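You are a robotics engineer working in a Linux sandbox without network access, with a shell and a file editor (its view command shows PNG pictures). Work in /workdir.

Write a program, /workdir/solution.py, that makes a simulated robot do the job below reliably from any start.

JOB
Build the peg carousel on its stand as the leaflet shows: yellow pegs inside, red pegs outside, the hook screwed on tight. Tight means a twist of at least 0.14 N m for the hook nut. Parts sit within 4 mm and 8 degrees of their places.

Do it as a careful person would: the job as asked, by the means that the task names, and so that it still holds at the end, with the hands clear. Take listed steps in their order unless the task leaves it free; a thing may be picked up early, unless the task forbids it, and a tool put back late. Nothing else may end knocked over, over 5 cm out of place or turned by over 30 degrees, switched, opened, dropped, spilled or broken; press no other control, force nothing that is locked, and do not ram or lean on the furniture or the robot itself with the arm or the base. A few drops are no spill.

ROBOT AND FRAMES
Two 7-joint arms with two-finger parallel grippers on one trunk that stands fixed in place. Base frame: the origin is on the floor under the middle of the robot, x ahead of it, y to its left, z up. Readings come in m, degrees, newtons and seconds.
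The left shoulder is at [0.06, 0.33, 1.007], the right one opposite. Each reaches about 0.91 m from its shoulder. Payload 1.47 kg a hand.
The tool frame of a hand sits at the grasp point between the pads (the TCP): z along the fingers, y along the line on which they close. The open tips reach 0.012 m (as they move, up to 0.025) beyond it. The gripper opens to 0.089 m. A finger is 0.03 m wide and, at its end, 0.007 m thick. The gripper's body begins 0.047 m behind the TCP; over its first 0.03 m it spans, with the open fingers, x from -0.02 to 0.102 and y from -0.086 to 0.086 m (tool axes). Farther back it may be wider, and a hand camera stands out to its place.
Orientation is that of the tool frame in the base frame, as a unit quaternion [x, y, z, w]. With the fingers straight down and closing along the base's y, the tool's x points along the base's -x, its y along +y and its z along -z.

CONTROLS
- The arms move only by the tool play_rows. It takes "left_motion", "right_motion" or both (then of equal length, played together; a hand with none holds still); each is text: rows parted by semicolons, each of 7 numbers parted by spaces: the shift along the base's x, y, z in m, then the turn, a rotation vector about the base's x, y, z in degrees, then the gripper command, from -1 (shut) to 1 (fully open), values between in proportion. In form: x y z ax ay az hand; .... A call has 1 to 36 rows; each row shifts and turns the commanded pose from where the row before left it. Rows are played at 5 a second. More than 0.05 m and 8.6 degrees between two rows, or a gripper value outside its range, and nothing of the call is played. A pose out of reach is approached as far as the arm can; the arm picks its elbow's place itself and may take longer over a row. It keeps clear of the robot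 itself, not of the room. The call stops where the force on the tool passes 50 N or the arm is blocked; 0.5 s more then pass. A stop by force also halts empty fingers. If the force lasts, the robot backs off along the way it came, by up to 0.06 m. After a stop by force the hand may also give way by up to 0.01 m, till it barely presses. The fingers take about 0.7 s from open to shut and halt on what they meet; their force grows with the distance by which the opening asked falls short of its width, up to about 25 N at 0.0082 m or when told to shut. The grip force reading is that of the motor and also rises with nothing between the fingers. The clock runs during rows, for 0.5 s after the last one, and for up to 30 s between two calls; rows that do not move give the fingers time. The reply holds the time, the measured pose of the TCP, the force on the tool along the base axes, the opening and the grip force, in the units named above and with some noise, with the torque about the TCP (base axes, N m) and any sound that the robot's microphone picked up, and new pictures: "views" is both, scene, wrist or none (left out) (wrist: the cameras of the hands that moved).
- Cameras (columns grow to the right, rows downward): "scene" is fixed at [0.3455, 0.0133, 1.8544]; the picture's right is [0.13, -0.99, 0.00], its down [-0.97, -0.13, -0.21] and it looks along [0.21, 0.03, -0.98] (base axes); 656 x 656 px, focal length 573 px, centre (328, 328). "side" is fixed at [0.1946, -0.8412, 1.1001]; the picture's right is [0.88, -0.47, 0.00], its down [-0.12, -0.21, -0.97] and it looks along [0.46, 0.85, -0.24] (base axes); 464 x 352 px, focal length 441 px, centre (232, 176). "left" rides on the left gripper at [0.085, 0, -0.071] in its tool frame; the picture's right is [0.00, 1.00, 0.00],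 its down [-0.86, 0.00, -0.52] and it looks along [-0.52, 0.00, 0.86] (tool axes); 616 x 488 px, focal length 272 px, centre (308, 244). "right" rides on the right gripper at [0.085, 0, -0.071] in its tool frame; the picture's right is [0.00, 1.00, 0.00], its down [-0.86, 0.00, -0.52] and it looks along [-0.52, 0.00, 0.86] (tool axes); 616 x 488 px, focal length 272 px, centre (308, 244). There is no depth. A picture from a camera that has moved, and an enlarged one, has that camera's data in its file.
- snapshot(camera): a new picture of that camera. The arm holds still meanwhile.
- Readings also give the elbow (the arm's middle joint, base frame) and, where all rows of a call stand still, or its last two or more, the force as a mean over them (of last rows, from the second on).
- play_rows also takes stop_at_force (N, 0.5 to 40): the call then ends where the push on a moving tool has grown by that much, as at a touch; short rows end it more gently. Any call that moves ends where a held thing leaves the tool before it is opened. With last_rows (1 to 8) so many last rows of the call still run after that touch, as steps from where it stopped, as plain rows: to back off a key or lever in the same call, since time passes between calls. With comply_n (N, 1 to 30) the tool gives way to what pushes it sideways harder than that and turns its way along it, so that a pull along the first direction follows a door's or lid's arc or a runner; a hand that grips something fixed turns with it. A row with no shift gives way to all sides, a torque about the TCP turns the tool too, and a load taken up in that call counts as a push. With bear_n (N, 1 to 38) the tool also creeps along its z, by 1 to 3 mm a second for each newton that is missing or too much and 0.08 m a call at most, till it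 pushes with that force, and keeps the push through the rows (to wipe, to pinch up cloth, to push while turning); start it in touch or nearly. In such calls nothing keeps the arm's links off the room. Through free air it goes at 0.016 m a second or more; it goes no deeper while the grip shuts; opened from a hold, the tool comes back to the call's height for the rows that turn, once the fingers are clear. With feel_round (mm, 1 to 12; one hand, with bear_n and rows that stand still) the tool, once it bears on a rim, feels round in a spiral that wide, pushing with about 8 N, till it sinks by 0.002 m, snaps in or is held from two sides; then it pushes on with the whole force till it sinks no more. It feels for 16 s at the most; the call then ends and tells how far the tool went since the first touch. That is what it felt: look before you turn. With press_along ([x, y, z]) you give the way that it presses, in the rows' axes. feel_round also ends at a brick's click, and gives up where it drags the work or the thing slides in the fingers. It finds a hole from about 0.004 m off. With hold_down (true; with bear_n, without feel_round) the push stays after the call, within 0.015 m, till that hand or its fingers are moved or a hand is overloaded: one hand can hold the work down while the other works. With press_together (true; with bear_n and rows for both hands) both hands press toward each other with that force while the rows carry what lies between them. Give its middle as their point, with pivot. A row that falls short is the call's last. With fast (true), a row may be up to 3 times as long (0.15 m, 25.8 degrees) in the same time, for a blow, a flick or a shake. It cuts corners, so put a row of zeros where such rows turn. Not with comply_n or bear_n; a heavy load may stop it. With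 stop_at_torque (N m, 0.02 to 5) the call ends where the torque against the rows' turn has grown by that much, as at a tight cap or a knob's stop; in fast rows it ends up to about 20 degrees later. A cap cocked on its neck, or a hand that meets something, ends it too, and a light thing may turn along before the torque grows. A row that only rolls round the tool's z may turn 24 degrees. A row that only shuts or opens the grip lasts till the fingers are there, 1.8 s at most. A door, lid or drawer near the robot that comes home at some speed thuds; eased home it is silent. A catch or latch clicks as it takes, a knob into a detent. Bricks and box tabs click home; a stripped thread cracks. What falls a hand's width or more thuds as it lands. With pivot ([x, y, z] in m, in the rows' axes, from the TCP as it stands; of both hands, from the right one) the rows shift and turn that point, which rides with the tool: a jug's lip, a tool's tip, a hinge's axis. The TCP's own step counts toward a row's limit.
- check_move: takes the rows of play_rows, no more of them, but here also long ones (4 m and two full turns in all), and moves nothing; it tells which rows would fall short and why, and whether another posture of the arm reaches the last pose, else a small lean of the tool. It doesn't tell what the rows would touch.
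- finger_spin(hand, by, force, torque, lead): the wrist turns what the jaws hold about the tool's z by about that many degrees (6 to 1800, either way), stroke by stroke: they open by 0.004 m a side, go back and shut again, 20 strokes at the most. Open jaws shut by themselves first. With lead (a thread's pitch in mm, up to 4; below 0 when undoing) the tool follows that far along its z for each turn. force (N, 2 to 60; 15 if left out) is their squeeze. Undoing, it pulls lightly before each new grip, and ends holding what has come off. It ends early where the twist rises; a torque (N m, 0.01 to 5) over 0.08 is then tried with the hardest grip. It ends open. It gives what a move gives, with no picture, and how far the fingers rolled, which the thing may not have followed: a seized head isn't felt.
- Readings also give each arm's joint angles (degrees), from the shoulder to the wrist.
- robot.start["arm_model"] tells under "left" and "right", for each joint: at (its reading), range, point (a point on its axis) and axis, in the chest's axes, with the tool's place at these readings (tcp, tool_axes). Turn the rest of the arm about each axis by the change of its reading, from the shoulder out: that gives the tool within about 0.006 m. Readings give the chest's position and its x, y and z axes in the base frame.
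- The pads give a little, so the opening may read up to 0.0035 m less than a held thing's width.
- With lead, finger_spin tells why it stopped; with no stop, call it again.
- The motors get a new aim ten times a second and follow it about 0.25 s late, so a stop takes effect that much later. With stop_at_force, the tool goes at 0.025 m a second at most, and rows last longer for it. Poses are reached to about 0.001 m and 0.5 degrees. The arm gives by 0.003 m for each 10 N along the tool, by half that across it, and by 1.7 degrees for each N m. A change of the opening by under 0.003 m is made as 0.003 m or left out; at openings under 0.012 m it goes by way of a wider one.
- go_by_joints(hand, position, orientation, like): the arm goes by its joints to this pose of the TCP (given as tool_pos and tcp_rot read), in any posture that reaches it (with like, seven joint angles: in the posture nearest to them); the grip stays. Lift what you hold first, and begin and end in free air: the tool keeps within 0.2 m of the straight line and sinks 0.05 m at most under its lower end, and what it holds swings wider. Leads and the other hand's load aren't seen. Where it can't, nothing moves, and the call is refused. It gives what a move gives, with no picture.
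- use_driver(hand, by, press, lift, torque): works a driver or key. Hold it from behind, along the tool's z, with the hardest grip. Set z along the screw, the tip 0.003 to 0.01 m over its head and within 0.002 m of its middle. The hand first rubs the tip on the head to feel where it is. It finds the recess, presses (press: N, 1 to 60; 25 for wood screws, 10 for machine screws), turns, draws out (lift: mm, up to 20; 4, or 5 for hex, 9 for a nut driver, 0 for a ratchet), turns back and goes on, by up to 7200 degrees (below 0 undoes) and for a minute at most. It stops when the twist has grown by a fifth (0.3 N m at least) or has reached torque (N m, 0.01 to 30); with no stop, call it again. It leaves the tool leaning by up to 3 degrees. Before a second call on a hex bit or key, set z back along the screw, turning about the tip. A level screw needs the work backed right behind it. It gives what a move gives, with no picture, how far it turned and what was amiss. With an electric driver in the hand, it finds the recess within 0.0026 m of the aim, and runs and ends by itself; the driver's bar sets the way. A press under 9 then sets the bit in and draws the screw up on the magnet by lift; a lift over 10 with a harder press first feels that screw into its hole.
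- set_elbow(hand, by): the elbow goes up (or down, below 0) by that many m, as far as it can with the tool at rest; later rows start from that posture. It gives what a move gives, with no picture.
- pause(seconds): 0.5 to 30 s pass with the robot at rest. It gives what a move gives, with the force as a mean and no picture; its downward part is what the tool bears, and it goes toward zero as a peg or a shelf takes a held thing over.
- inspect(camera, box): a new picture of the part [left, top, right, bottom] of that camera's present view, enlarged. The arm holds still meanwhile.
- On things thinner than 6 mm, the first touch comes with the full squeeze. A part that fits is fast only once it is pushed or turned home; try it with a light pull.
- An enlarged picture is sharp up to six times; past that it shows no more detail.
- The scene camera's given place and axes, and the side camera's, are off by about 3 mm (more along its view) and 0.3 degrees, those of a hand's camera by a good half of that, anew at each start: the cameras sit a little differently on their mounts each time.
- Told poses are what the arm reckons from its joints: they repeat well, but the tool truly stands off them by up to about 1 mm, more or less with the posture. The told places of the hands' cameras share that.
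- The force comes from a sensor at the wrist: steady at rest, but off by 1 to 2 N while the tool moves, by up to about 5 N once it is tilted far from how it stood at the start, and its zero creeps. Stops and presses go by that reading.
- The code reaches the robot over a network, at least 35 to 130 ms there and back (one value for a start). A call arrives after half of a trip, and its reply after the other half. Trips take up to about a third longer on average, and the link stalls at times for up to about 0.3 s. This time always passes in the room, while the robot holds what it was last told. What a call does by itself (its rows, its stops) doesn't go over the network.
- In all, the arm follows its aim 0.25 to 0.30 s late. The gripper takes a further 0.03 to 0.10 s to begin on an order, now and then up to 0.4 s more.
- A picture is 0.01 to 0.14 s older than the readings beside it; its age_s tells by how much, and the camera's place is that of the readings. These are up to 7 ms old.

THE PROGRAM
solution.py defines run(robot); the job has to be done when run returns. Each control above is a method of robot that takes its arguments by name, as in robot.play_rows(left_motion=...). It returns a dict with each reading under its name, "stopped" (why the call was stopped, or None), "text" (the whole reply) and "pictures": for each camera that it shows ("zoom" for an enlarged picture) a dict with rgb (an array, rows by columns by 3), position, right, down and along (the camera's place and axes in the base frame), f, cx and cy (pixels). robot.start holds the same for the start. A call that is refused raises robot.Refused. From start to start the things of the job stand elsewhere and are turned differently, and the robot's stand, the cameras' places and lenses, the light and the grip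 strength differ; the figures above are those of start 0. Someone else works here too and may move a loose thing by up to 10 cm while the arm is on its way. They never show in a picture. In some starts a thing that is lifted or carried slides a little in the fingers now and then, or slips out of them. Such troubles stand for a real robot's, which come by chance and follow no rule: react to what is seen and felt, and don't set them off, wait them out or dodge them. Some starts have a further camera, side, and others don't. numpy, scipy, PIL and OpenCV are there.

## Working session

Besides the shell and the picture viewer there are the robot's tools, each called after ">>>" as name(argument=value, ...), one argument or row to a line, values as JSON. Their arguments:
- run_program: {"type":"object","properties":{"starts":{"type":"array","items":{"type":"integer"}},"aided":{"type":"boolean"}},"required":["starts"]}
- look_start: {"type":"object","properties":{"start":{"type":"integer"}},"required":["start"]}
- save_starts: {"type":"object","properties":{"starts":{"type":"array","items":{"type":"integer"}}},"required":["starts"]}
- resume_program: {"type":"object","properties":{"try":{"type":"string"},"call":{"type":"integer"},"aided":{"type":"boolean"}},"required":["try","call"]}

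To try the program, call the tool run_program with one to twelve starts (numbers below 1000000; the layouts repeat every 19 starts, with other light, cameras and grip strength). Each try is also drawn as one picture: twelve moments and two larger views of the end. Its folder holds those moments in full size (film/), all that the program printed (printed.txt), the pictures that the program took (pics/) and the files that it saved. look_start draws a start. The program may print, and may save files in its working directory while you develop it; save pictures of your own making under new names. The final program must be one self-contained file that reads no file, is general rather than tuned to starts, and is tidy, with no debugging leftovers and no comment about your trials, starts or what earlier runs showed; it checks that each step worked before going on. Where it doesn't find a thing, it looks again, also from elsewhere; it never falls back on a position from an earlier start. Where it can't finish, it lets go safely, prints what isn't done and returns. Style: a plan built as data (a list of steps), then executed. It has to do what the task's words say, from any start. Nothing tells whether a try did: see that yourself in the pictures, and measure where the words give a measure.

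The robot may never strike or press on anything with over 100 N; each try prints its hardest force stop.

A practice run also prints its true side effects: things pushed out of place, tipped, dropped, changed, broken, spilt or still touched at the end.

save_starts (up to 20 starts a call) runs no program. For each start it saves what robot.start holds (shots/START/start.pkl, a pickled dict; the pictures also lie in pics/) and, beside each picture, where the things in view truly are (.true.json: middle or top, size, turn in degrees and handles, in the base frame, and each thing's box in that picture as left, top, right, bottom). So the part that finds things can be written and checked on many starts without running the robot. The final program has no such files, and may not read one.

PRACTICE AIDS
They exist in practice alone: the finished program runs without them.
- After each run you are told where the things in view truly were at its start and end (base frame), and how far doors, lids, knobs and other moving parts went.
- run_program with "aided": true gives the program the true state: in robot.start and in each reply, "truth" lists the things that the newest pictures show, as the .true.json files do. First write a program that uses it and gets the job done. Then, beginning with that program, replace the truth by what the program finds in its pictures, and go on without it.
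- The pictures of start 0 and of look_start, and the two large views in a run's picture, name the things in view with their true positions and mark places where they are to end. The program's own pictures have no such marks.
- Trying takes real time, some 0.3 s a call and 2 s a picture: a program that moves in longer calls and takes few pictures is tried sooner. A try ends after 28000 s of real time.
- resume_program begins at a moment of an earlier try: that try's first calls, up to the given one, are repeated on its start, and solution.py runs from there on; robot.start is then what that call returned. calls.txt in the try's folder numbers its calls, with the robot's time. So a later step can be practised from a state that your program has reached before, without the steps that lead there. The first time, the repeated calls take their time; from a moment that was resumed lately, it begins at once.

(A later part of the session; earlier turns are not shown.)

```bash
cd /workdir && cat src/00_base.py src/10_shapes.py src/12_bodies.py
```

```text
"""Builds the peg carousel: six arms into the hub, the hook nut onto its stud, then the pegs.

Every part is found by fitting its shape to the pictures, picked with a grip that also suits its
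place (passed from hand to hand where it lies the wrong way round), measured again in the fingers,
set in by touch and looked at afterwards. Lengths are in metres, the parts' drawings in millimetres.
"""
import itertools
from dataclasses import dataclass, field
from functools import cached_property, lru_cache

import cv2
import numpy as np
from scipy import ndimage
from scipy.spatial import ConvexHull, cKDTree
from scipy.spatial.transform import Rotation

MM = 0.001
UP = np.array([0.0, 0.0, 1.0])
HANDS = ("left", "right")
OTHER = {"left": "right", "right": "left"}


class Setback(Exception):
    """A step did not work; it can be tried again after a new look."""


# ---------------------------------------------------------------- poses (4 x 4 matrices)

def unit(v):
    return np.asarray(v, float) / np.linalg.norm(v)


def dot(a, b):
    return np.einsum("...i,...i", a, b)


def units(v):
    return v / np.maximum(np.linalg.norm(v, axis=-1, keepdims=True), 1e-9)


def pose(rotation=None, position=(0, 0, 0)):
    T = np.eye(4)
    T[:3, 3] = position
    if rotation is not None:
        T[:3, :3] = rotation
    return T


def inverse(T):
    return pose(T[:3, :3].T, -T[:3, :3].T @ T[:3, 3])


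def carry(T, points):
    return np.asarray(points, float) @ T[:3, :3].T + T[:3, 3]


def within(T, points):
    """The points as the frame T has them."""
    return (np.asarray(points, float) - T[:3, 3]) @ T[:3, :3]


def spin(vector):
    """The rotation matrix of a rotation vector in radians."""
    return cv2.Rodrigues(np.asarray(vector, float))[0]


def turn(yaw=0.0, pitch=0.0, roll=0.0):
    """Turns about z, then the new y, then the new x, in degrees."""
    a, b, c = np.radians([yaw, pitch, roll])
    return spin([0, 0, a]) @ spin([0, b, 0]) @ spin([c, 0, 0])


def turn_between(A, B):
    """The rotation vector, in base axes, that takes orientation A to B."""
    return Rotation.from_matrix(B[:3, :3] @ A[:3, :3].T).as_rotvec()


def degrees_between(A, B):
    return np.degrees(np.linalg.norm(turn_between(A, B)))


def shifted(T, by):
    return pose(T[:3, :3], T[:3, 3] + by)


def raised(T, by):
    return shifted(T, UP * by)


def nudged(T, twist):
    """T shifted and turned about its own origin, both in base axes."""
    return pose(spin(twist[3:]) @ T[:3, :3], T[:3, 3] + twist[:3])


def twist_between(A, B):
    return np.r_[B[:3, 3] - A[:3, 3], turn_between(A, B)]


def blend(A, B, share):
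    return nudged(A, share * twist_between(A, B))


def cross_matrix(v):
    return np.array([[0, -v[2], v[1]], [v[2], 0, -v[0]], [-v[1], v[0], 0]])


def twist_map(frame, point):
    """Takes a twist of a frame, in its own axes, to the twist in base axes of a point riding on it."""
    R = frame[:3, :3]
    return np.block([[R, -cross_matrix(point - frame[:3, 3]) @ R], [np.zeros((3, 3)), R]])


def stiffness(shift, degrees):
    """The inverse covariance of a pose that is known to within these amounts."""
    spread = np.r_[np.broadcast_to(shift, 3), np.radians(np.broadcast_to(degrees, 3))]
    return np.diag(spread ** -2.0)


def heading(v):
    return np.degrees(np.arctan2(v[1], v[0]))


def lean(v):
    """Degrees between a unit vector and straight up."""
    return np.degrees(np.arccos(np.clip(v[2], -1, 1)))


# ---------------------------------------------------------------- shapes

class Shape:
    """A union of convex pieces, each given by the points (in mm) that span it."""

    def __init__(self, pieces, spacing=2.0):
        self.hulls = [ConvexHull(np.asarray(points, float) * MM) for points in pieces]
        self.spacing = spacing * MM
        planes = [np.unique(hull.equations.round(7), axis=0) for hull in self.hulls]
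        self.rows = [slice(*ends) for ends in itertools.pairwise(np.cumsum([0] + [len(p) for p in planes]))]
        self.planes = np.vstack(planes).astype(np.float32)
        self.corners = np.vstack([hull.points[hull.vertices] for hull in self.hulls])
        self.middle = (self.corners.min(0) + self.corners.max(0)) / 2
        self.radius = np.linalg.norm(self.corners - self.middle, axis=1).max()

    def distance(self, points):
        """How far each point is outside at the least; negative inside."""
        heights = self.planes[:, :3] @ points.T.astype(np.float32) + self.planes[:, 3:]
        return np.min([heights[rows].max(0) for rows in self.rows], axis=0)

    def first_hit(self, eye, points):
        """Where the ray from the eye through each point (at 1) enters the shape; inf if it misses."""
        rays = points - eye
        hit = np.full(len(points), np.inf)
        middle = self.middle - eye
        near = np.flatnonzero((rays @ middle) ** 2 > (middle @ middle - self.radius ** 2) * dot(rays, rays))
        if len(near):
            slope = self.planes[:, :3] @ rays[near].T.astype(np.float32)
            slope[slope == 0] = 1e-12
            at = -(self.planes[:, :3] @ eye.astype(np.float32) + self.planes[:, 3])[:, None] / slope
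            enter, leave = np.where(slope < 0, at, 0), np.where(slope > 0, at, np.inf)
            enter, leave = np.array([(enter[rows].max(0), leave[rows].min(0)) for rows in self.rows]).transpose(1, 0, 2)
            hit[near] = np.where(enter < leave, enter, np.inf).min(0)
        return hit

    @cached_property
    def edges(self):
        """Samples along the outer edges: point, direction and the normals of both faces."""
        samples = []
        for hull in self.hulls:
            for face, neighbours in enumerate(hull.neighbors):
                for corner, other in enumerate(neighbours):
                    one, two = hull.equations[face, :3], hull.equations[other, :3]
                    if other < face or one @ two > 0.9999:
                        continue
                    a, b = hull.points[np.delete(hull.simplices[face], corner)]
                    count = int(np.linalg.norm(b - a) / self.spacing + 0.63)
                    samples += [(a + (b - a) * (k + 0.5) / count, unit(b - a), one, two) for k in range(count)]
        point, along, one, two = np.array(samples).transpose(1, 0, 2)
        free = np.ones(len(point), bool)
        for face, other in ((one, two), (two, one)):
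            inward = face * (face * other).sum(1, keepdims=True) - other
            inward /= np.linalg.norm(inward, axis=1, keepdims=True)
            free &= self.distance(point + 0.05 * MM * face + 0.1 * MM * inward) > 0
        return point[free], along[free], one[free], two[free]

    @cached_property
    def cloud(self):
        """Points that cover the surface, about one and a half spacings apart."""
        points = []
        for hull in self.hulls:
            for a, b, c in hull.points[hull.simplices]:
                n = int(max(map(np.linalg.norm, (b - a, c - a, c - b))) / self.spacing) + 1
                i, j = np.triu_indices(n + 1)
                points.append(a + np.outer(i, b - a) / n + np.outer(j - i, c - a) / n)
        points = np.vstack(points)
        points = points[self.distance(points) > -0.05 * MM]
        outermost = np.argsort(-np.linalg.norm(points - self.middle, axis=1))
        return thinned(points[outermost], 1.5 * self.spacing)


def thinned(points, cell):
    return points[np.unique(np.floor(points / cell + 0.5), axis=0, return_index=True)[1]]


def box(xs, ys, zs):
    return np.array(list(itertools.product(xs, ys, zs)), float)


def circle(radius, sides, start=0.0, end=360.0):
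    angles = np.radians(np.linspace(start, end, sides + 1))
    return radius * np.c_[np.cos(angles), np.sin(angles)]


def ball(radius, step):
    return radius * np.array([turn(a, b)[:, 0] for a in range(0, 360, step) for b in range(-90, 91, step)])


def prism(outline, zs):
    return np.array([(x, y, z) for x, y in outline for z in zs], float)


def lathe(profile, sides=32):
    return np.vstack([prism(circle(radius, sides)[:-1], [z]) for radius, z in profile])


def arm_shape(bar=6.0, high=12.0, back=7.0, inner=54.0, outer=100.0, hole=(7.9, 5.8), frame=(11.5, 9.5),
              tenon=(6.0, 4.5, 20.0), lead=(1.5, 1.5, 3.0)):
    """Origin where the tenon meets the bar; x along the bar, z up."""
    pieces = [box((-back, inner - hole[0]), (-bar, bar), (0, high)),
              box((inner + hole[0], outer - hole[0]), (-bar, bar), (0, high)),
              np.vstack([box((-tenon[0], tenon[0]), (-tenon[1], tenon[1]), (lead[2] - tenon[2], 1)),
                         box((lead[0] - tenon[0], tenon[0] - lead[0]), (lead[1] - tenon[1], tenon[1] - lead[1]), [-tenon[2]])])]
    corner = np.array(frame) - 2 + circle(2, 2, 0, 90)
    rim = np.vstack([corner * sign for sign in itertools.product((1, -1), repeat=2)])
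    for middle, axis, sign in itertools.product((inner, outer), (0, 1), (1, -1)):
        wall = rim.copy()
        wall[:, axis] = sign * np.maximum(rim[:, axis], hole[axis])
        pieces.append(prism(wall + (middle, 0), (0, high)))
    return Shape(pieces)


def peg_shape(head=(10.0, 8.0, 11.0), radius=2.0, half=4.5, top=7.35, waist=(5.0, 30.0), toe=(5.0, 44.0),
              tip=(3.4, 50.0)):
    """Origin under the head's middle; x along the head's long side, z up."""
    core = box((radius - head[0], head[0] - radius), (radius - head[1], head[1] - radius), (radius, head[2] - radius))
    sections = [box((-w, w), (-half, half), [-z]) for w, z in ((top, -1), waist, toe, tip)]
    return Shape([(core[:, None] + ball(radius, 30)).reshape(-1, 3), np.vstack(sections[:2]), np.vstack(sections[1:])], 1.5)


def hook_shape(disc=(27.0, 12.0), boss=(11.0, 22.0), wire=4.0, stem=35.0, ring=(0.0, 57.0, 19.0), span=(-60.0, 190.5), bevel=1.2):
    """Origin under the disc's middle; z along the stem, x toward the ring's closed side."""
    arc = circle(ring[2], 12, *span) + ring[:2]
    path = np.vstack([(0, boss[1] - 1), (0, stem), arc])
    steps = np.diff(path, axis=0)
    steps /= np.linalg.norm(steps, axis=1, keepdims=True)
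    ways = np.vstack([steps[:1], steps[1:] + steps[:-1], steps[-1:]])
    hoops = [[(x - u * way[1], v, z + u * way[0]) for u, v in circle(wire, 12)[:-1]]
             for (x, z), way in zip(path, map(unit, ways))]
    return Shape([lathe([(disc[0] - bevel, 0), (disc[0], bevel), (disc[0], disc[1] - bevel), (disc[0] - bevel, disc[1])]),
                  lathe([(boss[0], disc[1] - 1), (boss[0], boss[1] - 1), (boss[0] - 1, boss[1])], 16),
                  *[a + b for a, b in zip(hoops, hoops[1:])]], 2.0)


def hub_shape(radius=34.0, at=22.0, slot=(6.4, 4.9), boss=(8.0, 12.0), stud=(4.0, 23.0), deep=69.0):
    """Origin in the middle of the top face; x toward a slot. Its edges are the rims of that face."""
    shape = Shape([lathe([(radius, -35), (radius, 0)], 48), lathe([(boss[0], -1), boss], 16),
                   lathe([(stud[0], 0), stud], 12), lathe([(26, -deep), (26, -30)], 16),
                   lathe([(44, -deep), (44, 9 - deep)], 24)])
    samples = [(radius * turn(a)[:, 0], turn(a)[:, 1], UP, turn(a)[:, 0]) for a in range(0, 360, 3)]
    for place, side, share in itertools.product(range(0, 360, 60), range(4), np.linspace(-0.75, 0.75, 6)):
        out, along = turn(place + 90 * side).T[:2]
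        point = at * turn(place)[:, 0] + slot[side % 2] * out + share * slot[1 - side % 2] * along
        samples.append((point, along, UP, -out))
    point, *directions = np.array(samples).transpose(1, 0, 2)
    shape.edges = (point * MM, *directions)
    return shape


def finger_tip(opening):
    """How far the fingertips reach beyond the TCP at this opening, both in mm."""
    return np.sqrt(57.7 ** 2 - (opening / 2 - 8) ** 2) - 32.7


@lru_cache(None)
def gripper_shape(opening, whole=True):
    """The gripper in its tool frame at an opening in whole mm; if not whole, only what its camera sees."""
    out = min(50, 86 - opening / 2)
    linkage = [(x, y, z) for x in (-8, 8) for y, z in ((4, -45), (17, -45), (30, -60), (out, -72), (out, -105), (4, -105))]
    finger = [box((-15, 15), (0, 7), (-38, 0)), box((-8, 8), (1, 13), (-45, -12)), box((-14, 14), (0, 17), (-51, -37)),
              np.array(linkage, float)]
    pieces = [(piece + (0, opening / 2, finger_tip(opening))) * (1, side, 1) for piece in finger for side in (1, -1)]
    pieces.append(np.vstack([box((-20, 29), (-50, 50), [-45]), box((-37, 37), (-50, 50), [-150])]))
    if whole:
        pieces += [box((-57, -30), (-18, 18), (-124, -79)), box((72, 112), (-22, 22), (-104, -60)),
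                   np.vstack([box((75, 95), (-12, 12), [-85]), box([30], (-12, 12), (-135, -105))]),
                   lathe([(44, -150), (56, -290)], 8)]
    return Shape(pieces, 4.0)


def pads_shape():
    """The ends of the wide open fingers, as the hand's camera sees them."""
    shape = Shape([box((-14, 16), (44.45 * side, 51 * side), (-26, 10)) for side in (1, -1)], 1.0)
    shape.edges = tuple(column[shape.edges[0][:, 2] > -0.01] for column in shape.edges)
    return shape


def racks_shape(rails=(10.5, 291.5, 29.5, 128.0, 6.1, 25.5), blocks=(-28.0, -268.0, 58.2, 95.3, 13.0, 19.5)):
    """The two rails for the arms and the three blocks for the pegs, from the middle of the mat's top."""
    return Shape([box((x + k * apart - half, x + k * apart + half), (y - long, y + long), (0, high))
                  for (x, y, apart, long, half, high), ks in ((rails, (-1, 1)), (blocks, (-1, 0, 1))) for k in ks], 2.5)


def by_nearest_slot(points):
    """For points in the hub's frame: how many mm out along the nearest slot's line, and how many beside it."""
    angle = (np.arctan2(points[:, 1], points[:, 0]) + np.pi / 6) % (np.pi / 3) - np.pi / 6
    return np.hypot(points[:, 0], points[:, 1]) / MM * (np.cos(angle), abs(np.sin(angle)))


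def hub_face(points):
    out, beside = by_nearest_slot(points)
    return (np.hypot(out, beside) < 34) & ((abs(out - 22) > 6.4) | (beside > 4.9))


def spokes(points):
    out, beside = by_nearest_slot(points)
    return (out > 30) & (out < 133) & (beside < 7)


ARM, PEG, HOOK, HUB, RACKS, PADS = arm_shape(), peg_shape(), hook_shape(), hub_shape(), racks_shape(), pads_shape()
MAT_HALF, MAT_THICK, HUB_HEIGHT = np.array([0.165, 0.440]), 0.009, 0.069
MAT = Shape([box((-165, 165), (-440, 440), (-9, 0))], 3.0)
MAT.cloud = MAT.edges[0]
LEAFLET = Shape([[(x, y, z) for x, z in ((175, -9), (323, 248), (327, -9)) for y in (-212, 212)]], 7.0)
TABLE = box((-207, 375), (-510, 510), [-9]) * MM
```

```bash
cd /workdir && cat src/20_vision.py src/30_kinematics.py src/40_clutter.py
```

```text
# ---------------------------------------------------------------- pictures

def ramp(value, low, high):
    return np.clip((value - low) / (high - low), 0, 1)


COLOURS = {
    "blue": lambda warm, cool, level: ramp(cool - warm, 0.2, 0.38),
    "red": lambda warm, cool, level: ramp(warm + 0.8 * cool, 0.18, 0.42),
    "yellow": lambda warm, cool, level: ramp(-cool - 1.3 * abs(warm), 0.12, 0.34) * ramp(level, -1.3, -0.9),
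    "mat": lambda warm, cool, level: ramp(np.hypot(warm, cool), 0.17, 0.1),
    "white": lambda warm, cool, level: (ramp(warm + cool + 0.1 * np.maximum(level, 0), 0.04, 0.1) * ramp(level, -0.9, -0.6)
                                        * ramp(abs(warm - cool), 0.31, 0.21) * ramp(warm + cool, 0.3, 0.22)),
    "bench": lambda warm, cool, level: np.maximum(ramp(np.hypot(warm, cool) + np.maximum(warm + cool, 0), 0.14, 0.1),
                                                  ramp(warm - cool, 0.33, 0.39) * ramp(abs(warm + 0.8 * cool), 0.25, 0.15)),
    "glare": lambda warm, cool, level: ramp(level, 0.3, 0.5) * ramp(warm - cool, 0.3, 0.2),
    "light": lambda warm, cool, level: ramp(level + cool - np.percentile(level + cool, 97), -1.0, 0.0),
    "black": lambda warm, cool, level: ramp(level, -0.3, -0.65),
}


def sample(image, pixels):
    """The image's values at pixel places given as a grid (..., ..., 2)."""
    places = (pixels - 0.5).astype(np.float32)
    return cv2.remap(image, places, None, cv2.INTER_LINEAR, borderMode=cv2.BORDER_REPLICATE).astype(np.float32)


@dataclass(eq=False)
class Mount:
    """How a camera truly sits relative to its told pose, how far a view may still be off, and the offset's prior."""
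    offset: np.ndarray
    doubt: float
    prior: np.ndarray = None
    grey: np.ndarray = field(default_factory=lambda: np.float32([100, 96, 77]))


class View:
    """One picture with its camera; blockers are the robot's own bodies as (shape, pose)."""

    def __init__(self, picture, mount, blockers=()):
        self.mount, self.blockers = mount, blockers
        axes = np.column_stack([picture["right"], picture["down"], picture["along"]])
        self.told = pose(Rotation.from_matrix(axes).as_matrix(), picture["position"])
        self.f, self.centre = picture["f"], np.array([picture["cx"], picture["cy"]])
        self.rgb = cv2.GaussianBlur(picture["rgb"].astype(np.uint8), (0, 0), 0.7)
        self.size = np.array(self.rgb.shape[1::-1])
        self.maps = {}

    @property
    def pose(self):
        return self.told @ self.mount.offset

    @property
    def eye(self):
        return self.pose[:3, 3]

    def project(self, points):
        local = within(self.pose, points)
        depth = np.maximum(local[..., 2], 1e-3)
        return self.centre + self.f * local[..., :2] / depth[..., None], depth

    def rays(self, pixels):
        flat = (pixels - self.centre) / self.f
        return np.concatenate([flat, np.ones_like(flat[..., :1])], -1) @ self.pose[:3, :3].T

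    def at_height(self, pixels, z):
        rays = self.rays(pixels)
        return self.eye + rays * (z - self.eye[2]) / np.minimum(rays[..., 2:], -1e-6)

    def covers(self, middle, radius):
        """Whether a ball may reach into the picture."""
        pixel, depth = self.project(middle)
        return depth > 0.03 and (abs(pixel - self.size / 2) < self.size / 2 + radius * self.f / depth).all()

    def shows(self, points, others=(), border=3):
        """Which points lie in the picture, hidden neither by the robot nor by the other bodies."""
        pixels, depth = self.project(points)
        seen = (depth > 0.03) & (pixels > border).all(1) & (pixels < self.size - border).all(1)
        if seen.any():
            eye, sights = self.eye, points[seen] - self.eye
            ray = sights.mean(0)
            spread = np.sqrt(dot(sights - ray, sights - ray).max())
            for shape, T in (*self.blockers, *others):
                middle = T[:3, :3] @ shape.middle + T[:3, 3] - eye
                aside = middle - ray * min(max(middle @ ray / (ray @ ray), 0), 1)
                if aside @ aside < (shape.radius + spread) ** 2:
                    seen[seen] = shape.first_hit(within(T, eye), within(T, points[seen])) > 0.997
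        return seen

    def paint(self, mask, body, value, margin):
        """Fills the body's outline, widened by a margin in metres, into a mask."""
        shape, T = body
        for hull in shape.hulls:
            pixels, depth = self.project(carry(T, hull.points[hull.vertices]))
            if depth.min() > 0.03:
                outline = cv2.convexHull(pixels.astype(np.int32))
                cv2.fillConvexPoly(mask, outline, value)
                cv2.polylines(mask, [outline], True, value, 1 + int(2 * margin * self.f / depth.min()))

    def colour(self, name):
        """A map from 0 to 255 of how much each pixel has the named colour, judged against the mat's."""
        if name not in self.maps:
            red, green, blue = np.moveaxis(np.log(self.rgb / self.mount.grey + 0.075), -1, 0)
            self.maps[name] = (255 * COLOURS[name](red - green, blue - green, green)).astype(np.uint8)
        return self.maps[name]

    def balance(self, points):
        """Takes the mat's colour, as this view has it at these points, for the camera's grey."""
        seen = self.shows(points)
        if seen.sum() > 20:
            self.mount.grey, self.maps = np.median(sample(self.rgb, self.project(points[seen])[0][None])[0], axis=0), {}


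# ---------------------------------------------------------------- fitting a shape to pictures

@dataclass
class Sighting:
    """A thing's pose as one view has it: information matrix and the share of its outline that matches."""
    view: View
    pose: np.ndarray
    information: np.ndarray = field(default_factory=lambda: np.zeros((6, 6)))
    matched: int = 0
    expected: int = 0


def visible_edges(shape, T, view, others, stride):
    """The edge samples in sight: their points, outward picture normals and which are on the outline."""
    point, along, one, two = (a[::stride] for a in shape.edges)
    eye = within(T, view.eye)
    sight = eye - point
    sight /= np.linalg.norm(sight, axis=1, keepdims=True)
    facing = np.array([(one * sight).sum(1), (two * sight).sum(1)])
    rim = facing.prod(0) < 0
    keep = (rim | (facing.min(0) > 0.2) & ((one * two).sum(1) < 0.5)) & (abs((along * sight).sum(1)) < 0.97)
    point, along, one, two, sight, rim = (a[keep] for a in (point, along, one, two, sight, rim))
    out = np.cross(along, sight)
    out *= np.sign((out * (two + one * rim[:, None])).sum(1, keepdims=True) + 1e-9)
    out /= np.linalg.norm(out, axis=1, keepdims=True)
    beside = shape.first_hit(eye, point + 0.1 * MM * (one + two))
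    outline = np.isinf(shape.first_hit(eye, point + 1.0 * MM * out)) & np.isinf(beside) & rim
    world = carry(T, point)
    keep = beside > 0.999
    keep[keep] = view.shows(world[keep], others)
    pixels = view.project(world[keep])[0]
    tangent = view.project(carry(T, point + MM * along)[keep])[0] - pixels
    normal = tangent[:, ::-1] * (1, -1) / np.linalg.norm(tangent, axis=1, keepdims=True)
    normal *= np.sign(((view.project(carry(T, point + MM * out)[keep])[0] - pixels) * normal).sum(1, keepdims=True))
    return world[keep], normal, outline[keep]


def nearest_peak(strength, offsets, width, least):
    """Per row, the offset of the peak that is strongest once weighted toward zero; NaN for none."""
    middle = strength[:, 1:-1]
    peaks = (middle >= strength[:, :-2]) & (middle > strength[:, 2:]) & (middle > least)
    worth = np.where(peaks, middle * np.exp(-0.5 * (offsets[1:-1] / width) ** 2), -1)
    rows, best = np.arange(len(strength)), worth.argmax(1) + 1
    before, top, after = (strength[rows, best + k] for k in (-1, 0, 1))
    between = 0.5 * (before - after) / np.minimum(before - 2 * top + after, -1e-9)
    return np.where(peaks.any(1), offsets[best] + between * (offsets[1] - offsets[0]), np.nan)


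def edge_offsets(view, colour, pixels, normal, reach):
    """Pixels from each sample to the picture's edge: where a colour ends or, with no colour, any edge."""
    offsets = np.linspace(-reach, reach, 2 * int(np.clip(1.5 * reach, 6, 24)) + 1)
    gap = max(1.0, offsets[1] - offsets[0]) * (1.2 if colour else 0.7)
    places = pixels[:, None] + offsets[:, None] * normal[:, None]
    image = view.colour(colour) if colour else view.rgb
    step = sample(image, places - gap * normal[:, None]) - sample(image, places + gap * normal[:, None])
    if colour:
        return nearest_peak(step, offsets, 0.7 * reach, 64)
    return nearest_peak(np.linalg.norm(step, axis=2), offsets, 0.6 * reach, 7.0)


def measure(shape, colour, sighting, others, reach, stride=1):
    """Updates a sighting's information from the edges within reach (m); returns the pull on its pose.

    With no reach the final, fine search is made, which takes the creases too.
    """
    view, T = sighting.view, sighting.pose
    world, normal, outline = visible_edges(shape, T, view, others, stride)
    sighting.information, sighting.matched, sighting.expected = np.zeros((6, 6)), 0, 0
    if len(world) < 8:
        return np.zeros(6)
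    pixels, depth = view.project(world)
    scale = view.f / np.median(depth)
    if colour == "light":
        outline[:] = True
    span = max(3.0, (reach or 0.6 * MM) * scale)
    offset = edge_offsets(view, colour if reach else None, pixels, normal, span)
    if reach:
        offset[~outline] = np.nan
    close = abs(offset) < max(1.2, 0.35 * MM * scale)
    if not reach and colour != "light":
        close &= sample(view.colour(colour), (pixels - 0.7 * span * normal)[None])[0] > 100
    sighting.matched, sighting.expected = int((close & outline).sum()), int(outline.sum())
    found = np.isfinite(offset)
    if found.sum() < 8:
        return np.zeros(6)
    offset, world, normal, pixels, depth = (a[found] for a in (offset, world, normal, pixels, depth))
    pull = np.c_[normal * view.f, -((pixels - view.centre) * normal).sum(1)] / depth[:, None] @ view.pose[:3, :3].T
    slope = np.c_[pull, np.cross(world - T[:3, 3], pull)]
    noise = np.hypot(1.5, 0.3 * MM * scale)
    weight = stride / noise ** 2 / (1 + (offset / (0.3 * span)) ** 2) ** 2
    sighting.information = slope.T @ (slope * weight[:, None])
    return slope.T @ (weight * offset)


@dataclass(eq=False)
class Fit:
    pose: np.ndarray
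    sightings: list

    @property
    def expected(self):
        return sum(s.expected for s in self.sightings)

    @property
    def score(self):
        """The share of the outline in sight that the pictures bear out."""
        return sum(s.matched for s in self.sightings) / (self.expected + 5)

    @property
    def merit(self):
        """For choosing among fits on the same views: matched outline less a share of the unmatched."""
        return (self.score - 0.35) * self.expected


def fit(shape, colour, T, views, others=(), reaches=(4, 3, 2, 1, 0, 0, 0), prior=None, stride=1, doubt=None):
    """Refines pose T on the views; each view may be off by its mount's doubt. Reaches are in mm."""
    first, prior = T, stiffness(0.02, 30) if prior is None else prior
    middle = carry(T, shape.middle)
    sightings = [Sighting(view, T) for view in views if view.covers(middle, shape.radius)]
    others = [(other, at) for other, at in others
              if np.linalg.norm(carry(at, other.middle) - middle) < other.radius + shape.radius + 0.1]
    for reach in reaches:
        damping = stiffness(0.01, 12)
        total, pull, ties = prior + damping, prior @ twist_between(T, first), []
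        for s in sightings:
            own = measure(shape, colour, s, others, reach * MM, stride) + s.information @ twist_between(T, s.pose)
            slack = doubt or s.view.mount.doubt
            tie = stiffness(slack, 200 * slack)
            give = np.linalg.inv(s.information + tie)
            total = total + tie - tie @ give @ tie
            pull = pull + tie @ give @ own
            ties.append((give @ own, give @ tie))
        step = np.linalg.solve(total, pull)
        for s, (own, follow) in zip(sightings, ties):
            s.pose = nudged(T, own + follow @ step)
        T = nudged(T, step)
    return Fit(T, sightings)


def calibrate(fits, marks):
    """Finds the cameras' mounts, and with them the things' poses, that make all the sightings agree best.

    Marks are points whose place is known, as (view, place, place where the view has it).
    """
    mounts = list(dict.fromkeys(s.view.mount for f in fits for s in f.sightings))
    size = 6 * (len(mounts) + len(fits))
    cell = {item: slice(6 * k, 6 * k + 6) for k, item in enumerate(mounts + fits)}
    total, pull = np.eye(size), np.zeros(size)
    for mount in mounts:
        total[cell[mount], cell[mount]] += mount.prior
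        pull[cell[mount]] -= mount.prior @ twist_between(np.eye(4), mount.offset)
    for view, place, seen in marks:
        slope = -twist_map(view.pose, place)[:3] / (0.3 * MM)
        total[cell[view.mount], cell[view.mount]] += slope.T @ slope
        pull[cell[view.mount]] += slope.T @ (seen - place) / (0.3 * MM)
    for f in fits:
        for s in f.sightings:
            slope = np.zeros((6, size))
            slope[:, cell[f]], slope[:, cell[s.view.mount]] = np.eye(6), -twist_map(s.view.pose, f.pose[:3, 3])
            tie = stiffness(0.5 * MM, 0.2)
            weight = tie - tie @ np.linalg.solve(s.information + tie, tie)
            total += slope.T @ weight @ slope
            pull += slope.T @ weight @ twist_between(f.pose, s.pose)
    step = np.linalg.solve(total, pull)
    for mount in mounts:
        mount.offset = mount.offset @ nudged(np.eye(4), step[cell[mount]])
    for f in fits:
        f.pose = nudged(f.pose, step[cell[f]])


def from_above(view, colour, middle, half, cell):
    """The colour map as seen from straight above, on the level of the middle, and the place of each cell."""
    xs, ys = (np.arange(-h, h, cell) + m for h, m in zip(half, middle))
    places = np.stack(np.broadcast_arrays(xs[:, None], ys, middle[2]), -1)
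    return sample(view.colour(colour), view.project(places)[0]), places


def spot(covers, colour, view, middle, half, yaws, cell=2 * MM):
    """Searches the level of the middle for a flat pattern, given as a test of points; returns pose and likeness."""
    covers, extent = covers
    chart, places = from_above(view, colour, middle, np.add(half, extent), cell)
    chart += 50 * (np.indices(chart.shape).sum(0) % 2)  # a fine chequer keeps blank stretches from matching
    steps = [np.arange(-round(e / cell), round(e / cell) + 1) * cell for e in extent]
    grid = np.stack(np.broadcast_arrays(steps[0][:, None], steps[1], 0), -1)
    best = (-1, None)
    for yaw in yaws:
        pattern = covers(grid.reshape(-1, 3) @ turn(yaw)).reshape(grid.shape[:2]).astype(np.float32)
        likeness = cv2.matchTemplate(chart, cv2.GaussianBlur(pattern, (0, 0), 0.7), cv2.TM_CCOEFF_NORMED)
        at = np.unravel_index(likeness.argmax(), likeness.shape)
        if likeness[at] > best[0]:
            best = likeness[at], pose(turn(yaw), places[at] - grid[0, 0])
    return best[1], best[0]


# ---------------------------------------------------------------- the robot's arms

def about(axis, angle, vector):
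    """Vectors turned about axes that are square to them; all three may be arrays."""
    return vector * np.cos(angle)[..., None] + np.cross(axis, vector) * np.sin(angle)[..., None]


class Chain:
    """One arm's kinematics, with its joint axes as they lie when all readings are zero."""

    SWIVELS = np.radians([5, 20, -10, 35, -25, 50])

    def __init__(self, model, chest):
        self.points, self.axes = np.array(model["point"]), units(np.array(model["axis"]))
        links = self.links(-np.array(model["at"]))
        self.tool = chest @ links[-1] @ pose(np.array(model["tool_axes"]).T, model["tcp"])
        self.points = np.array([carry(chest @ T, p) for T, p in zip(links, self.points)])
        self.axes = np.array([(chest @ T)[:3, :3] @ a for T, a in zip(links, self.axes)])
        self.sense = np.sign(self.axes.sum(1))
        self.shoulder, self.elbow, self.wrist = self.points[[0, 3, 4]]
        self.range = np.array(model["range"])
        at = self.points / MM
        limbs = ((1, at[0], at[2], 85), (2, at[2], at[3], 80), (3, at[3], at[4], 100), (5, at[4], at[6] - 97 * UP, 70))
        self.limbs = [(link, Shape([np.vstack([a + ball(radius, 45), b + ball(radius, 45)])], 12)) for link, a, b, radius in limbs]

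    def links(self, joints):
        """How each link is moved away from where it lies with all readings zero."""
        T, moves = np.eye(4), []
        for point, axis, angle in zip(self.points, self.axes, np.radians(joints)):
            R = spin(axis * angle)
            T = T @ pose(R, point - R @ point)
            moves.append(T)
        return moves

    def forward(self, joints):
        return self.links(joints)[-1] @ self.tool

    def bodies(self, joints):
        links = self.links(joints)
        return [(shape, links[link]) for link, shape in self.limbs]

    def solve(self, tools, margin=12.0):
        """Elbow-up joint angles for tool poses (n, 4, 4), and how awkward each is (inf: out of reach)."""
        upper, fore, hand = self.elbow - self.shoulder, self.wrist - self.elbow, self.tool[:3, 3] - self.wrist
        a, b = np.linalg.norm(upper), np.linalg.norm(fore)
        slant_a, slant_b = np.arctan2(upper[0], upper[2]), np.arctan2(fore[0], fore[2])
        z, tcp = tools[:, None, :3, 2], tools[:, None, :3, 3]
        swivel = -np.sign(self.shoulder[1]) * self.SWIVELS * np.ones((len(tools), 1))
        y5 = units(np.cross(tcp - hand[2] * z - self.shoulder, z)) * np.ones((len(self.SWIVELS), 1))
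        for _ in range(12):
            before = y5
            line = tcp - hand[0] * np.cross(y5, z) - hand[2] * z - self.shoulder
            fold = np.arccos(np.clip((dot(line, line) - a * a - b * b) / (2 * a * b), -1, 1))
            line = units(line)
            y3 = about(line, swivel, units(np.cross(UP, line)))
            z3 = about(y3, -slant_a - np.arctan2(b * np.sin(fold), a + b * np.cos(fold)), line)
            q4 = fold + slant_a - slant_b
            z4 = about(y3, q4, z3)
            y5 = units(y5 + 2 * units(np.cross(z4, z)))
        flip = np.where(np.cross(y3, z3)[..., 2] > 0, -1, 1)
        q1 = np.arctan2(flip * z3[..., 1], flip * z3[..., 0])
        q2 = flip * np.arccos(np.clip(z3[..., 2], -1, 1))
        y2 = np.stack([-np.sin(q1), np.cos(q1), 0 * q1], -1)
        q3, q5, q6, q7 = (np.arctan2(dot(np.cross(u, v), axis), dot(u, v)) for u, v, axis in (
            (y2, y3, z3), (y3, y5, z4), (z4, z, y5), (y5, -tools[:, None, :3, 1], z)))
        joints = np.degrees(np.stack([q1, q2, q3, q4, q5, q6, q7], -1)) * self.sense
        q4, q5, q6, q7 = np.moveaxis(abs(joints[..., 3:]), -1, 0)
        awkward = (abs(self.SWIVELS - self.SWIVELS[0]) + ramp(q4, 60, 35) + ramp(q4, 140, 160) + ramp(q5, 70, 130)
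                   + 2 * ramp(q6, 40, 12) + ramp(q6, 120, 160) + 1.5 * ramp(q7, 135, 170))
        within = ((joints > self.range[:, 0] + margin) & (joints < self.range[:, 1] - margin)).all(-1)
        within &= (q4 > 34 + margin / 2) & (q4 < 164 - margin / 2) & (joints[..., 5] > 8 + margin / 2)
        awkward[~within | (dot(before, y5) < 0.9998)] = np.inf
        rows, best = np.arange(len(tools)), awkward.argmin(1)
        return joints[rows, best], awkward[rows, best]


# ---------------------------------------------------------------- keeping clear

class Clutter:
    """Bodies to keep clear of, as (shape, pose), and the ground as a function of points."""

    def __init__(self, bodies, ground):
        self.bodies, self.ground = list(bodies), ground
        points = np.vstack([carry(T, shape.cloud) for shape, T in bodies] or [np.zeros((0, 3))])
        self.points = points[np.argsort(points[:, 2])].astype(np.float32)
        self.heights = self.points[:, 2].copy()

    def plus(self, *bodies):
        return Clutter(self.bodies + list(bodies), self.ground)

    def headroom(self, shape, T):
        """How far the shape at pose T is above the ground."""
        corners = carry(T, shape.corners)
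        return (corners[:, 2] - self.ground(corners)).min()

    def spacing(self, shape, T, most):
        """The least distance between the shape at pose T and the bodies, told up to the given amount."""
        corners = carry(T, shape.corners)
        low, high = corners.min(0) - max(most, 0), corners.max(0) + max(most, 0)
        near = self.points[slice(*np.searchsorted(self.heights, np.float32([low[2], high[2]])))]
        near = near[(near[:, 0] > low[0]) & (near[:, 0] < high[0]) & (near[:, 1] > low[1]) & (near[:, 1] < high[1])]
        return min(most, shape.distance(within(T, near)).min()) if len(near) else most

    def gap(self, shape, T, most=0.02):
        return self.spacing(shape, T, min(most, self.headroom(shape, T)))


def sweep(A, B, turns=0, step=0.02, degrees=4.0):
    """Tool poses on the straight way from A to B, rolling by so many extra turns about the tool's z."""
    across = np.cross(A[:3, 2], B[:3, 2])
    swing = units(across) * np.arctan2(np.linalg.norm(across), A[:3, 2] @ B[:3, 2])
    rest = (spin(swing) @ A[:3, :3]).T @ B[:3, :3]
    roll = heading(rest[:, 0]) + 360 * turns
    shift = B[:3, 3] - A[:3, 3]
    count = 1 + int(max(np.linalg.norm(shift) / step, np.hypot(roll, np.degrees(np.linalg.norm(swing))) / degrees))
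    return [pose(spin(swing * s) @ A[:3, :3] @ turn(roll * s), A[:3, 3] + shift * s) for s in np.arange(1, count + 1) / count]


def eased(path):
    """Rows along a finely sampled path: two samples a row, but slower at both ends."""
    last = len(path) - 1
    count = int(np.ceil(last / 2)) + 2
    speeds = np.minimum(1, np.minimum(np.arange(count) + 0.7, np.arange(count)[::-1] + 0.35) / 2)
    places = np.cumsum(speeds) / speeds.sum() * last
    while np.diff(places, prepend=0).max() > 2.1:
        speeds = np.insert(speeds, len(speeds) // 2, speeds.max())
        places = np.cumsum(speeds) / speeds.sum() * last
    index = np.minimum(places.astype(int), last - 1)
    return [blend(path[k], path[k + 1], at - k) for k, at in zip(index, places)]
```

```bash
cd /workdir && cat src/50_robot.py src/60_bench.py src/62_kinds.py
```

```text
# ---------------------------------------------------------------- the robot

FULL_OPENING = 0.089
HOVER = 0.075
ROLL = 135
HAND_CAMERA = pose(np.column_stack([(0, 1, 0), unit([-0.8563, 0, -0.5165]), unit([-0.5165, 0, 0.8563])]), (0.085, 0, -0.071))


def facing(yaw, pitch=0.0):
    """A tool orientation: its camera on the side of this heading, its fingers tipped that way by the pitch."""
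    return turn(yaw, -pitch, 180)


class Camera:
    def __init__(self, rig, name, doubt, spread):
        self.rig, self.name, self.mount = rig, name, Mount(np.eye(4), doubt, spread)
        self.first = rig.robot.start["pictures"][name]

    def whole(self):
        """The camera's present field of view, without a new picture."""
        view = View(dict(self.first, rgb=np.zeros((8, 8, 3))), self.mount, self.rig.blockers(self.name))
        view.size = 2 * view.centre
        if self.name in HANDS:
            view.told = self.rig.hands[self.name].tool @ HAND_CAMERA
        return view

    def take(self, middle, zoom):
        size = np.array([self.first["cx"], self.first["cy"]]) * 2
        extent = size / np.clip(zoom, 1, 6)
        corner = np.clip(middle - extent / 2, 0, size - extent)
        reply = self.rig.call("inspect", camera=self.name, box=[int(round(v)) for v in (*corner, *(corner + extent))])
        return View(reply["pictures"]["zoom"], self.mount, self.rig.blockers(self.name))

    def look(self, points, margin=0.012, tiles=1):
        """New enlarged pictures that together cover the points: up to so many tiles each way."""
        view = self.whole()
        pixels, depth = view.project(points)
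        inside = view.shows(points)
        if not inside.any():
            return []
        pad = margin * view.f / depth[inside].min()
        low, high = np.maximum(pixels[inside].min(0) - pad, 0), np.minimum(pixels[inside].max(0) + pad, view.size)
        zoom = tiles / ((high - low) / view.size).max()
        extent = view.size / min(zoom, 6)
        counts = np.ceil((high - low) / extent - 1e-6).astype(int)
        middles = [low + (high - low) * (np.array(cell) + 0.5) / counts for cell in np.ndindex(*counts)]
        return [self.take(middle, zoom) for middle in middles if (abs(pixels[inside] - middle) < extent / 2).all(1).any()]


class Hand:
    """One arm with its gripper and camera; load is the part that it holds, at pose grip in the tool frame."""

    def __init__(self, rig, name):
        start = rig.robot.start
        self.rig, self.name = rig, name
        self.chain = Chain(start["arm_model"][name], pose(np.array(start["chest axes"]).T, start["chest position"]))
        self.camera = Camera(rig, name, 0.7 * MM, stiffness(2 * MM, 0.2))
        self.asked = FULL_OPENING
        self.load, self.grip = None, None

    @property
    def other(self):
        return self.rig.hands[OTHER[self.name]]

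    def reading(self, name):
        return np.array(self.rig.readings[f"{self.name}_{name}"])

    @property
    def tool(self):
        return pose(Rotation.from_quat(self.reading("tcp_rot")).as_matrix(), self.reading("tool_pos"))

    @property
    def shape(self):
        return gripper_shape(int(round(self.reading("opening") / MM)))

    @property
    def bodies(self):
        return [(self.shape, self.tool), *self.chain.bodies(self.reading("joint angles"))]

    def room(self, clutter, T, most=0.02):
        """The headroom and the spacing that the gripper and its load would have at tool pose T."""
        bodies = [(self.shape, T)] + ([(self.load.kind.shape, T @ self.grip)] if self.load else [])
        return np.min([(min(most, clutter.headroom(*body)), clutter.spacing(*body, most)) for body in bodies], axis=0)

    def play(self, poses, opening=None, **options):
        """One row to each pose; returns why the arm stopped early, if it did."""
        self.asked = self.asked if opening is None else np.clip(opening, 0, FULL_OPENING)
        steps = [twist_between(A, B) for A, B in zip([self.tool, *poses], poses)] or [np.zeros(6)]
        rows = [" ".join(f"{v:.5f}" for v in (*s[:3], *np.degrees(s[3:]), 2 * self.asked / FULL_OPENING - 1)) for s in steps]
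        for first in range(0, len(rows), 36):
            stopped = self.rig.call("play_rows", **{f"{self.name}_motion": ";".join(rows[first:first + 36])}, **options)["stopped"]
            if self.load:
                self.load.pose = self.tool @ self.grip
                if not self.holds:
                    lost, self.load = self.load, None
                    raise Setback(f"the {lost.kind.name} slipped out of the fingers")
            if stopped:
                return stopped
        return None

    def move(self, *goals, step=0.02, **options):
        """Goes along straight lines through the goals."""
        path = [self.tool]
        for goal in goals:
            path += sweep(path[-1], goal, step=step)
        return self.play(eased(path), **options)

    @property
    def holds(self):
        """Whether the fingers, told to shut, stand on something."""
        return self.asked == 0 and self.reading("opening") > 2.5 * MM

    def seize(self, part, grip):
        """Shuts the fingers on a part, which they centre and square up."""
        self.play([], 0.0)
        found, width = self.reading("opening") / MM, grip.width
        if not max(width - 4.5, 2.5) < found < width + 2:
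            self.play([], (max(width, found) + 8) * MM)
            raise Setback(f"the {part.kind.name} measured {found:.0f} mm in the fingers instead of {width}")
        off = twist_between(np.eye(4), inverse(self.tool) @ part.pose @ inverse(grip.pose))
        self.load, self.grip = part, nudged(np.eye(4), off * (1, 0, 1, 0, 1, 0)) @ grip.pose

    def release(self, opening):
        self.load = None
        self.play([], opening * MM)

    def reaches(self, poses, margin=3):
        return np.isfinite(self.chain.solve(np.array(poses), margin)[1])

    def inward(self, T):
        return units((self.chain.shoulder - T[:3, 3]) * (1, 1, 0))

    def drawn_in(self, T):
        """The pose, brought as much nearer to the shoulder as is needed to reach it."""
        poses = [shifted(T, self.inward(T) * d) for d in np.arange(0, 0.1, 0.005)]
        return poses[self.reaches(poses, 4).argmax()]

    def withdraw(self, back):
        """Moves a hover's length along back; the later part may slant inward to stay within reach."""
        self.move(*(self.drawn_in(shifted(self.tool, back * d)) for d in (0.025, 0.05, HOVER)), step=0.012)

    def can_follow(self, path):
        joints, awkward = self.chain.solve(np.array(path), margin=3)
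        rolls = np.r_[self.reading("joint angles")[6], joints[:, 6]]
        return np.isfinite(awkward[2:]).all() and abs(np.diff(rolls)).max() < 90

    def route(self, goal, clutter, margin=0.015):
        """The lowest way to the goal, up, across and down, that the arm can follow with room to spare."""
        start = self.tool
        ends = [(T[:3, 3], self.room(clutter, T, margin)) for T in (start, goal)]

        def clear(T):
            wanted = [np.minimum(room, 0.7 * room) - MM + 0.1 * np.linalg.norm(T[:3, 3] - end) for end, room in ends]
            return (self.room(clutter, T, margin) >= np.minimum(margin, np.minimum(*wanted))).all()

        def aloft(T, height, back):
            return shifted(T, UP * max(0, height - T[2, 3]) + back * self.inward(T))

        lowest = min(start[2, 3], goal[2, 3])
        for back, rise in itertools.product((0, 0.04, 0.1, -0.06), np.arange(0, 0.25, 0.03)):
            up, down = aloft(start, lowest + rise, back), aloft(goal, lowest + rise, back)
            for turns in (0, 1, -1):
                legs = ((start, up, 0), (up, down, turns), (down, goal, 0))
                path = [start] + [T for A, B, n in legs if A is up or not np.allclose(A, B) for T in sweep(A, B, n)]
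                if self.can_follow(path):
                    if all(map(clear, path[1:])):
                        return path
                    break
        return None

    def travel(self, goal, clutter, opening=None):
        path = self.route(goal, clutter)
        if path is None:
            raise Setback(f"the {self.name} arm has no free way")
        stopped = self.play(eased(path) + [goal], opening)
        if stopped:
            raise Setback(f"the {self.name} arm was stopped on its way: {stopped}")

    def swing(self, goal):
        """Goes by the joints into the posture that suits the goal best; tells whether it could."""
        joints = self.chain.solve(goal[None], margin=3)[0][0]
        try:
            self.rig.call("go_by_joints", hand=self.name, position=goal[:3, 3].tolist(), like=joints.tolist(),
                          orientation=Rotation.from_matrix(goal[:3, :3]).as_quat().tolist())
        except self.rig.robot.Refused:
            return False
        return True

    @property
    def rest(self):
        return pose(facing(0), self.chain.shoulder * (1, 1.55, 1) + (0.27, 0, 0))

    def vantage(self, target, way, distance, clutter):
        """A tool pose from which the camera sees the target, as nearly as may be from the given way."""
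        tools = []
        for yaw, pitch in itertools.product(range(0, 360, 15), range(-30, 51, 10)):
            camera = pose(facing(yaw, pitch)) @ HAND_CAMERA
            sight = camera[:3, :3] @ unit([0, -0.1, 1])
            tools.append((pose(facing(yaw, pitch), target - distance * sight - camera[:3, 3]), -sight @ way))
        tools, match = map(np.array, zip(*tools))
        joints, awkward = self.chain.solve(tools)
        cost = 4 * np.arccos(match.clip(-1, 1)) + awkward + abs(joints[:, 6] - self.reading("joint angles")[6]) / 400
        for k in np.argsort(cost)[:np.isfinite(cost).sum()]:
            if self.room(clutter, tools[k]).min() >= 0.015:
                return tools[k]
        return None


class Rig:
    """The robot with its latest readings."""

    def __init__(self, robot):
        self.robot, self.readings = robot, dict(robot.start)
        self.hands = {name: Hand(self, name) for name in HANDS}
        self.scene = Camera(self, "scene", 1.5 * MM, stiffness((3 * MM, 3 * MM, 6 * MM), 0.3))

    def call(self, control, **arguments):
        reply = getattr(self.robot, control)(**arguments)
        self.readings.update(reply)
        return reply

    def blockers(self, camera):
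        """The robot's bodies that may hide things from the named camera."""
        bodies = []
        for name, hand in self.hands.items():
            if name == camera:
                bodies.append((gripper_shape(int(round(hand.reading("opening") / MM)), False), hand.tool))
            else:
                bodies += hand.bodies
        return bodies


# ---------------------------------------------------------------- the work place

def way(azimuth, elevation):
    return turn(azimuth, -elevation)[:, 0]


def side_of(name):
    return 1 if name == "left" else -1


class Bench:
    """What stands fixed: the hub on its stand, and the mat with the racks on it and the leaflet behind it."""

    def __init__(self, hub, mat):
        self.hub, self.mat = hub, mat
        self.bodies = [(HUB, hub), (RACKS, mat), (MAT, mat), (LEAFLET, mat)]

    def grid(self, xs, ys, zs=(0,)):
        """Points given in mm from the middle of the mat's top."""
        return carry(self.mat, box(xs, ys, zs) * MM)

    def ground(self, points):
        on_mat = (abs(within(self.mat, points)[:, :2]) < MAT_HALF + MM).all(1)
        return self.mat[2, 3] - MAT_THICK * ~on_mat

    def by_leaflet(self, points):
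        """Which points are at the leaflet or behind it."""
        x, y, z = np.moveaxis(within(self.mat, points), -1, 0)
        return (x > 0.172 + 0.45 * z) & (abs(y) < 0.215)

    def over_table(self, points):
        x, y, _ = np.moveaxis(within(self.mat, points), -1, 0)
        return (x > TABLE[0, 0]) & (x < TABLE[-1, 0]) & (abs(y) < TABLE[-1, 1])

    def clutter(self, bodies=(), lift=0.0):
        """The bench with further bodies on it; with a lift, also the layer in which loose parts may stand."""
        return Clutter(self.bodies + list(bodies), lambda points: self.ground(points) + lift)


# ---------------------------------------------------------------- the parts and how to grip them

@dataclass(eq=False)
class Grip:
    """A part's pose in the tool frame; grips of one family differ only in the pads' offset from the bite."""
    pose: np.ndarray
    width: int
    cost: float
    family: tuple
    offset: tuple


@lru_cache(None)
def grips_on(shape, bites):
    """All grips on bites given as (centre, closing axis, width, cost), with the cost of a small contact added."""
    pad = box(np.arange(-14.25, 15, 1.5), [0], np.arange(-0.75, -38, -1.5)) * MM
    grips = []
    for (centre, axis, width, cost), flip, pitch in itertools.product(bites, (1, -1), range(0, 360, 15)):
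        y = flip * np.array(axis, float)
        z = spin(y * np.radians(pitch)) @ (-UP if abs(y[2]) < 0.5 else np.array([1.0, 0, 0]))
        R, tip = np.column_stack([np.cross(y, z), y, z]), finger_tip(width)
        for side, reach in itertools.product((0, -7, 7, -12, 12), (1.5, 4.5, 9, 18)):
            tool = pose(R, (centre - R @ (side, 0, tip - reach)) * MM)
            faces = [carry(tool, pad + np.array([0, sign * (width / 2 - 0.7), tip]) * MM) for sign in (1, -1)]
            patch = pad[np.maximum(*map(shape.distance, faces)) < 0][:, ::2] / MM
            if len(patch) > 9 and gripper_shape(width + 2).distance(within(tool, shape.cloud)).min() > 0.3 * MM:
                narrow, long = np.sqrt(np.linalg.eigvalsh(np.cov(patch.T)).clip(0))
                poor = 2 * ramp(narrow, 3, 1) + 1.5 * ramp(long, 5, 2) + ramp(len(patch), 70, 12) + abs(side) / 60
                grips.append(Grip(inverse(tool), width, cost + poor, (centre, axis, flip, pitch), (side, reach)))
    return grips


@dataclass(eq=False)
class Kind:
    """Entry is how far a part goes into its seat, slack how far above it the fingers may let go."""
    name: str
    shape: Shape
    colour: str
    count: int = 1
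    bites: tuple = ()
    entry: float = 0.0
    slack: float = 0.0
    twins: tuple = (np.eye(4),)

    @property
    def grips(self):
        return grips_on(self.shape, self.bites)


@dataclass(eq=False)
class Part:
    kind: Kind
    pose: np.ndarray
    score: float = 1.0

    @property
    def body(self):
        return self.kind.shape, self.pose

    @property
    def middle(self):
        return carry(self.pose, self.kind.shape.middle)

    @property
    def corners(self):
        return carry(self.pose, self.kind.shape.corners)


@dataclass(eq=False)
class Seat:
    """The place of a part on its host, which is the seat of another part."""
    kind: Kind
    host: object
    offset: np.ndarray
    part: Part = None

    @property
    def pose(self):
        return (self.host.part.pose if self.host.part else self.host.pose) @ self.offset


X, Y, Z = (1, 0, 0), (0, 1, 0), (0, 0, 1)
ARM_BITES = (((12, 0, 6), Y, 12, 0.0), ((25, 0, 6), Y, 12, 0.1), ((54, 0, 6), Y, 19, 0.4), ((100, 0, 6), Y, 19, 0.8),
             ((25, 0, 6), Z, 12, 0.3), ((54, 0, 6), Z, 12, 0.3), ((77, 0, 6), Z, 12, 0.3), ((100, 0, 6), Z, 12, 0.6),
             ((0, 0, -9), X, 12, 1.0), ((0, 2, -12), X, 12, 1.0), ((0, -2, -12), X, 12, 1.0))
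PEG_BITES = (((0, 0, 5.5), Y, 16, 0.0), ((0, 0, 5.5), X, 20, 0.2), ((0, 0, -20), Y, 9, 0.3), ((0, 0, -36), Y, 9, 0.3),
             ((0, 0, -42), X, 10, 0.3), ((0, 0, -19.5), Z, 61, 0.5))
HOOK_BITES = (((0, 0, 57), Y, 8, 0.0),
              *(((0, 0, 6), tuple(turn(a)[:, 0]), 54, 0.6) for a in range(0, 180, 30)),
              *((tuple(turn(a) @ (21, 0, 6)), Z, 12, 0.0) for a in range(0, 360, 45)))
HALF_TURNS = (np.eye(4), pose(turn(180)))
HUBS = Kind("hub", HUB, "light")
ARMS = Kind("arm", ARM, "blue", 6, ARM_BITES, 0.020, 0.003)
HOOKS = Kind("hook", HOOK, "white", 1, HOOK_BITES, 0.011, 0.003, tuple(pose(turn(a)) for a in range(0, 360, 45)))
YELLOW_PEGS = Kind("yellow peg", PEG, "yellow", 6, PEG_BITES, 0.050, 0.004, HALF_TURNS)
RED_PEGS = Kind("red peg", PEG, "red", 6, PEG_BITES, 0.050, 0.004, HALF_TURNS)
KINDS = (ARMS, YELLOW_PEGS, RED_PEGS, HOOKS)
```

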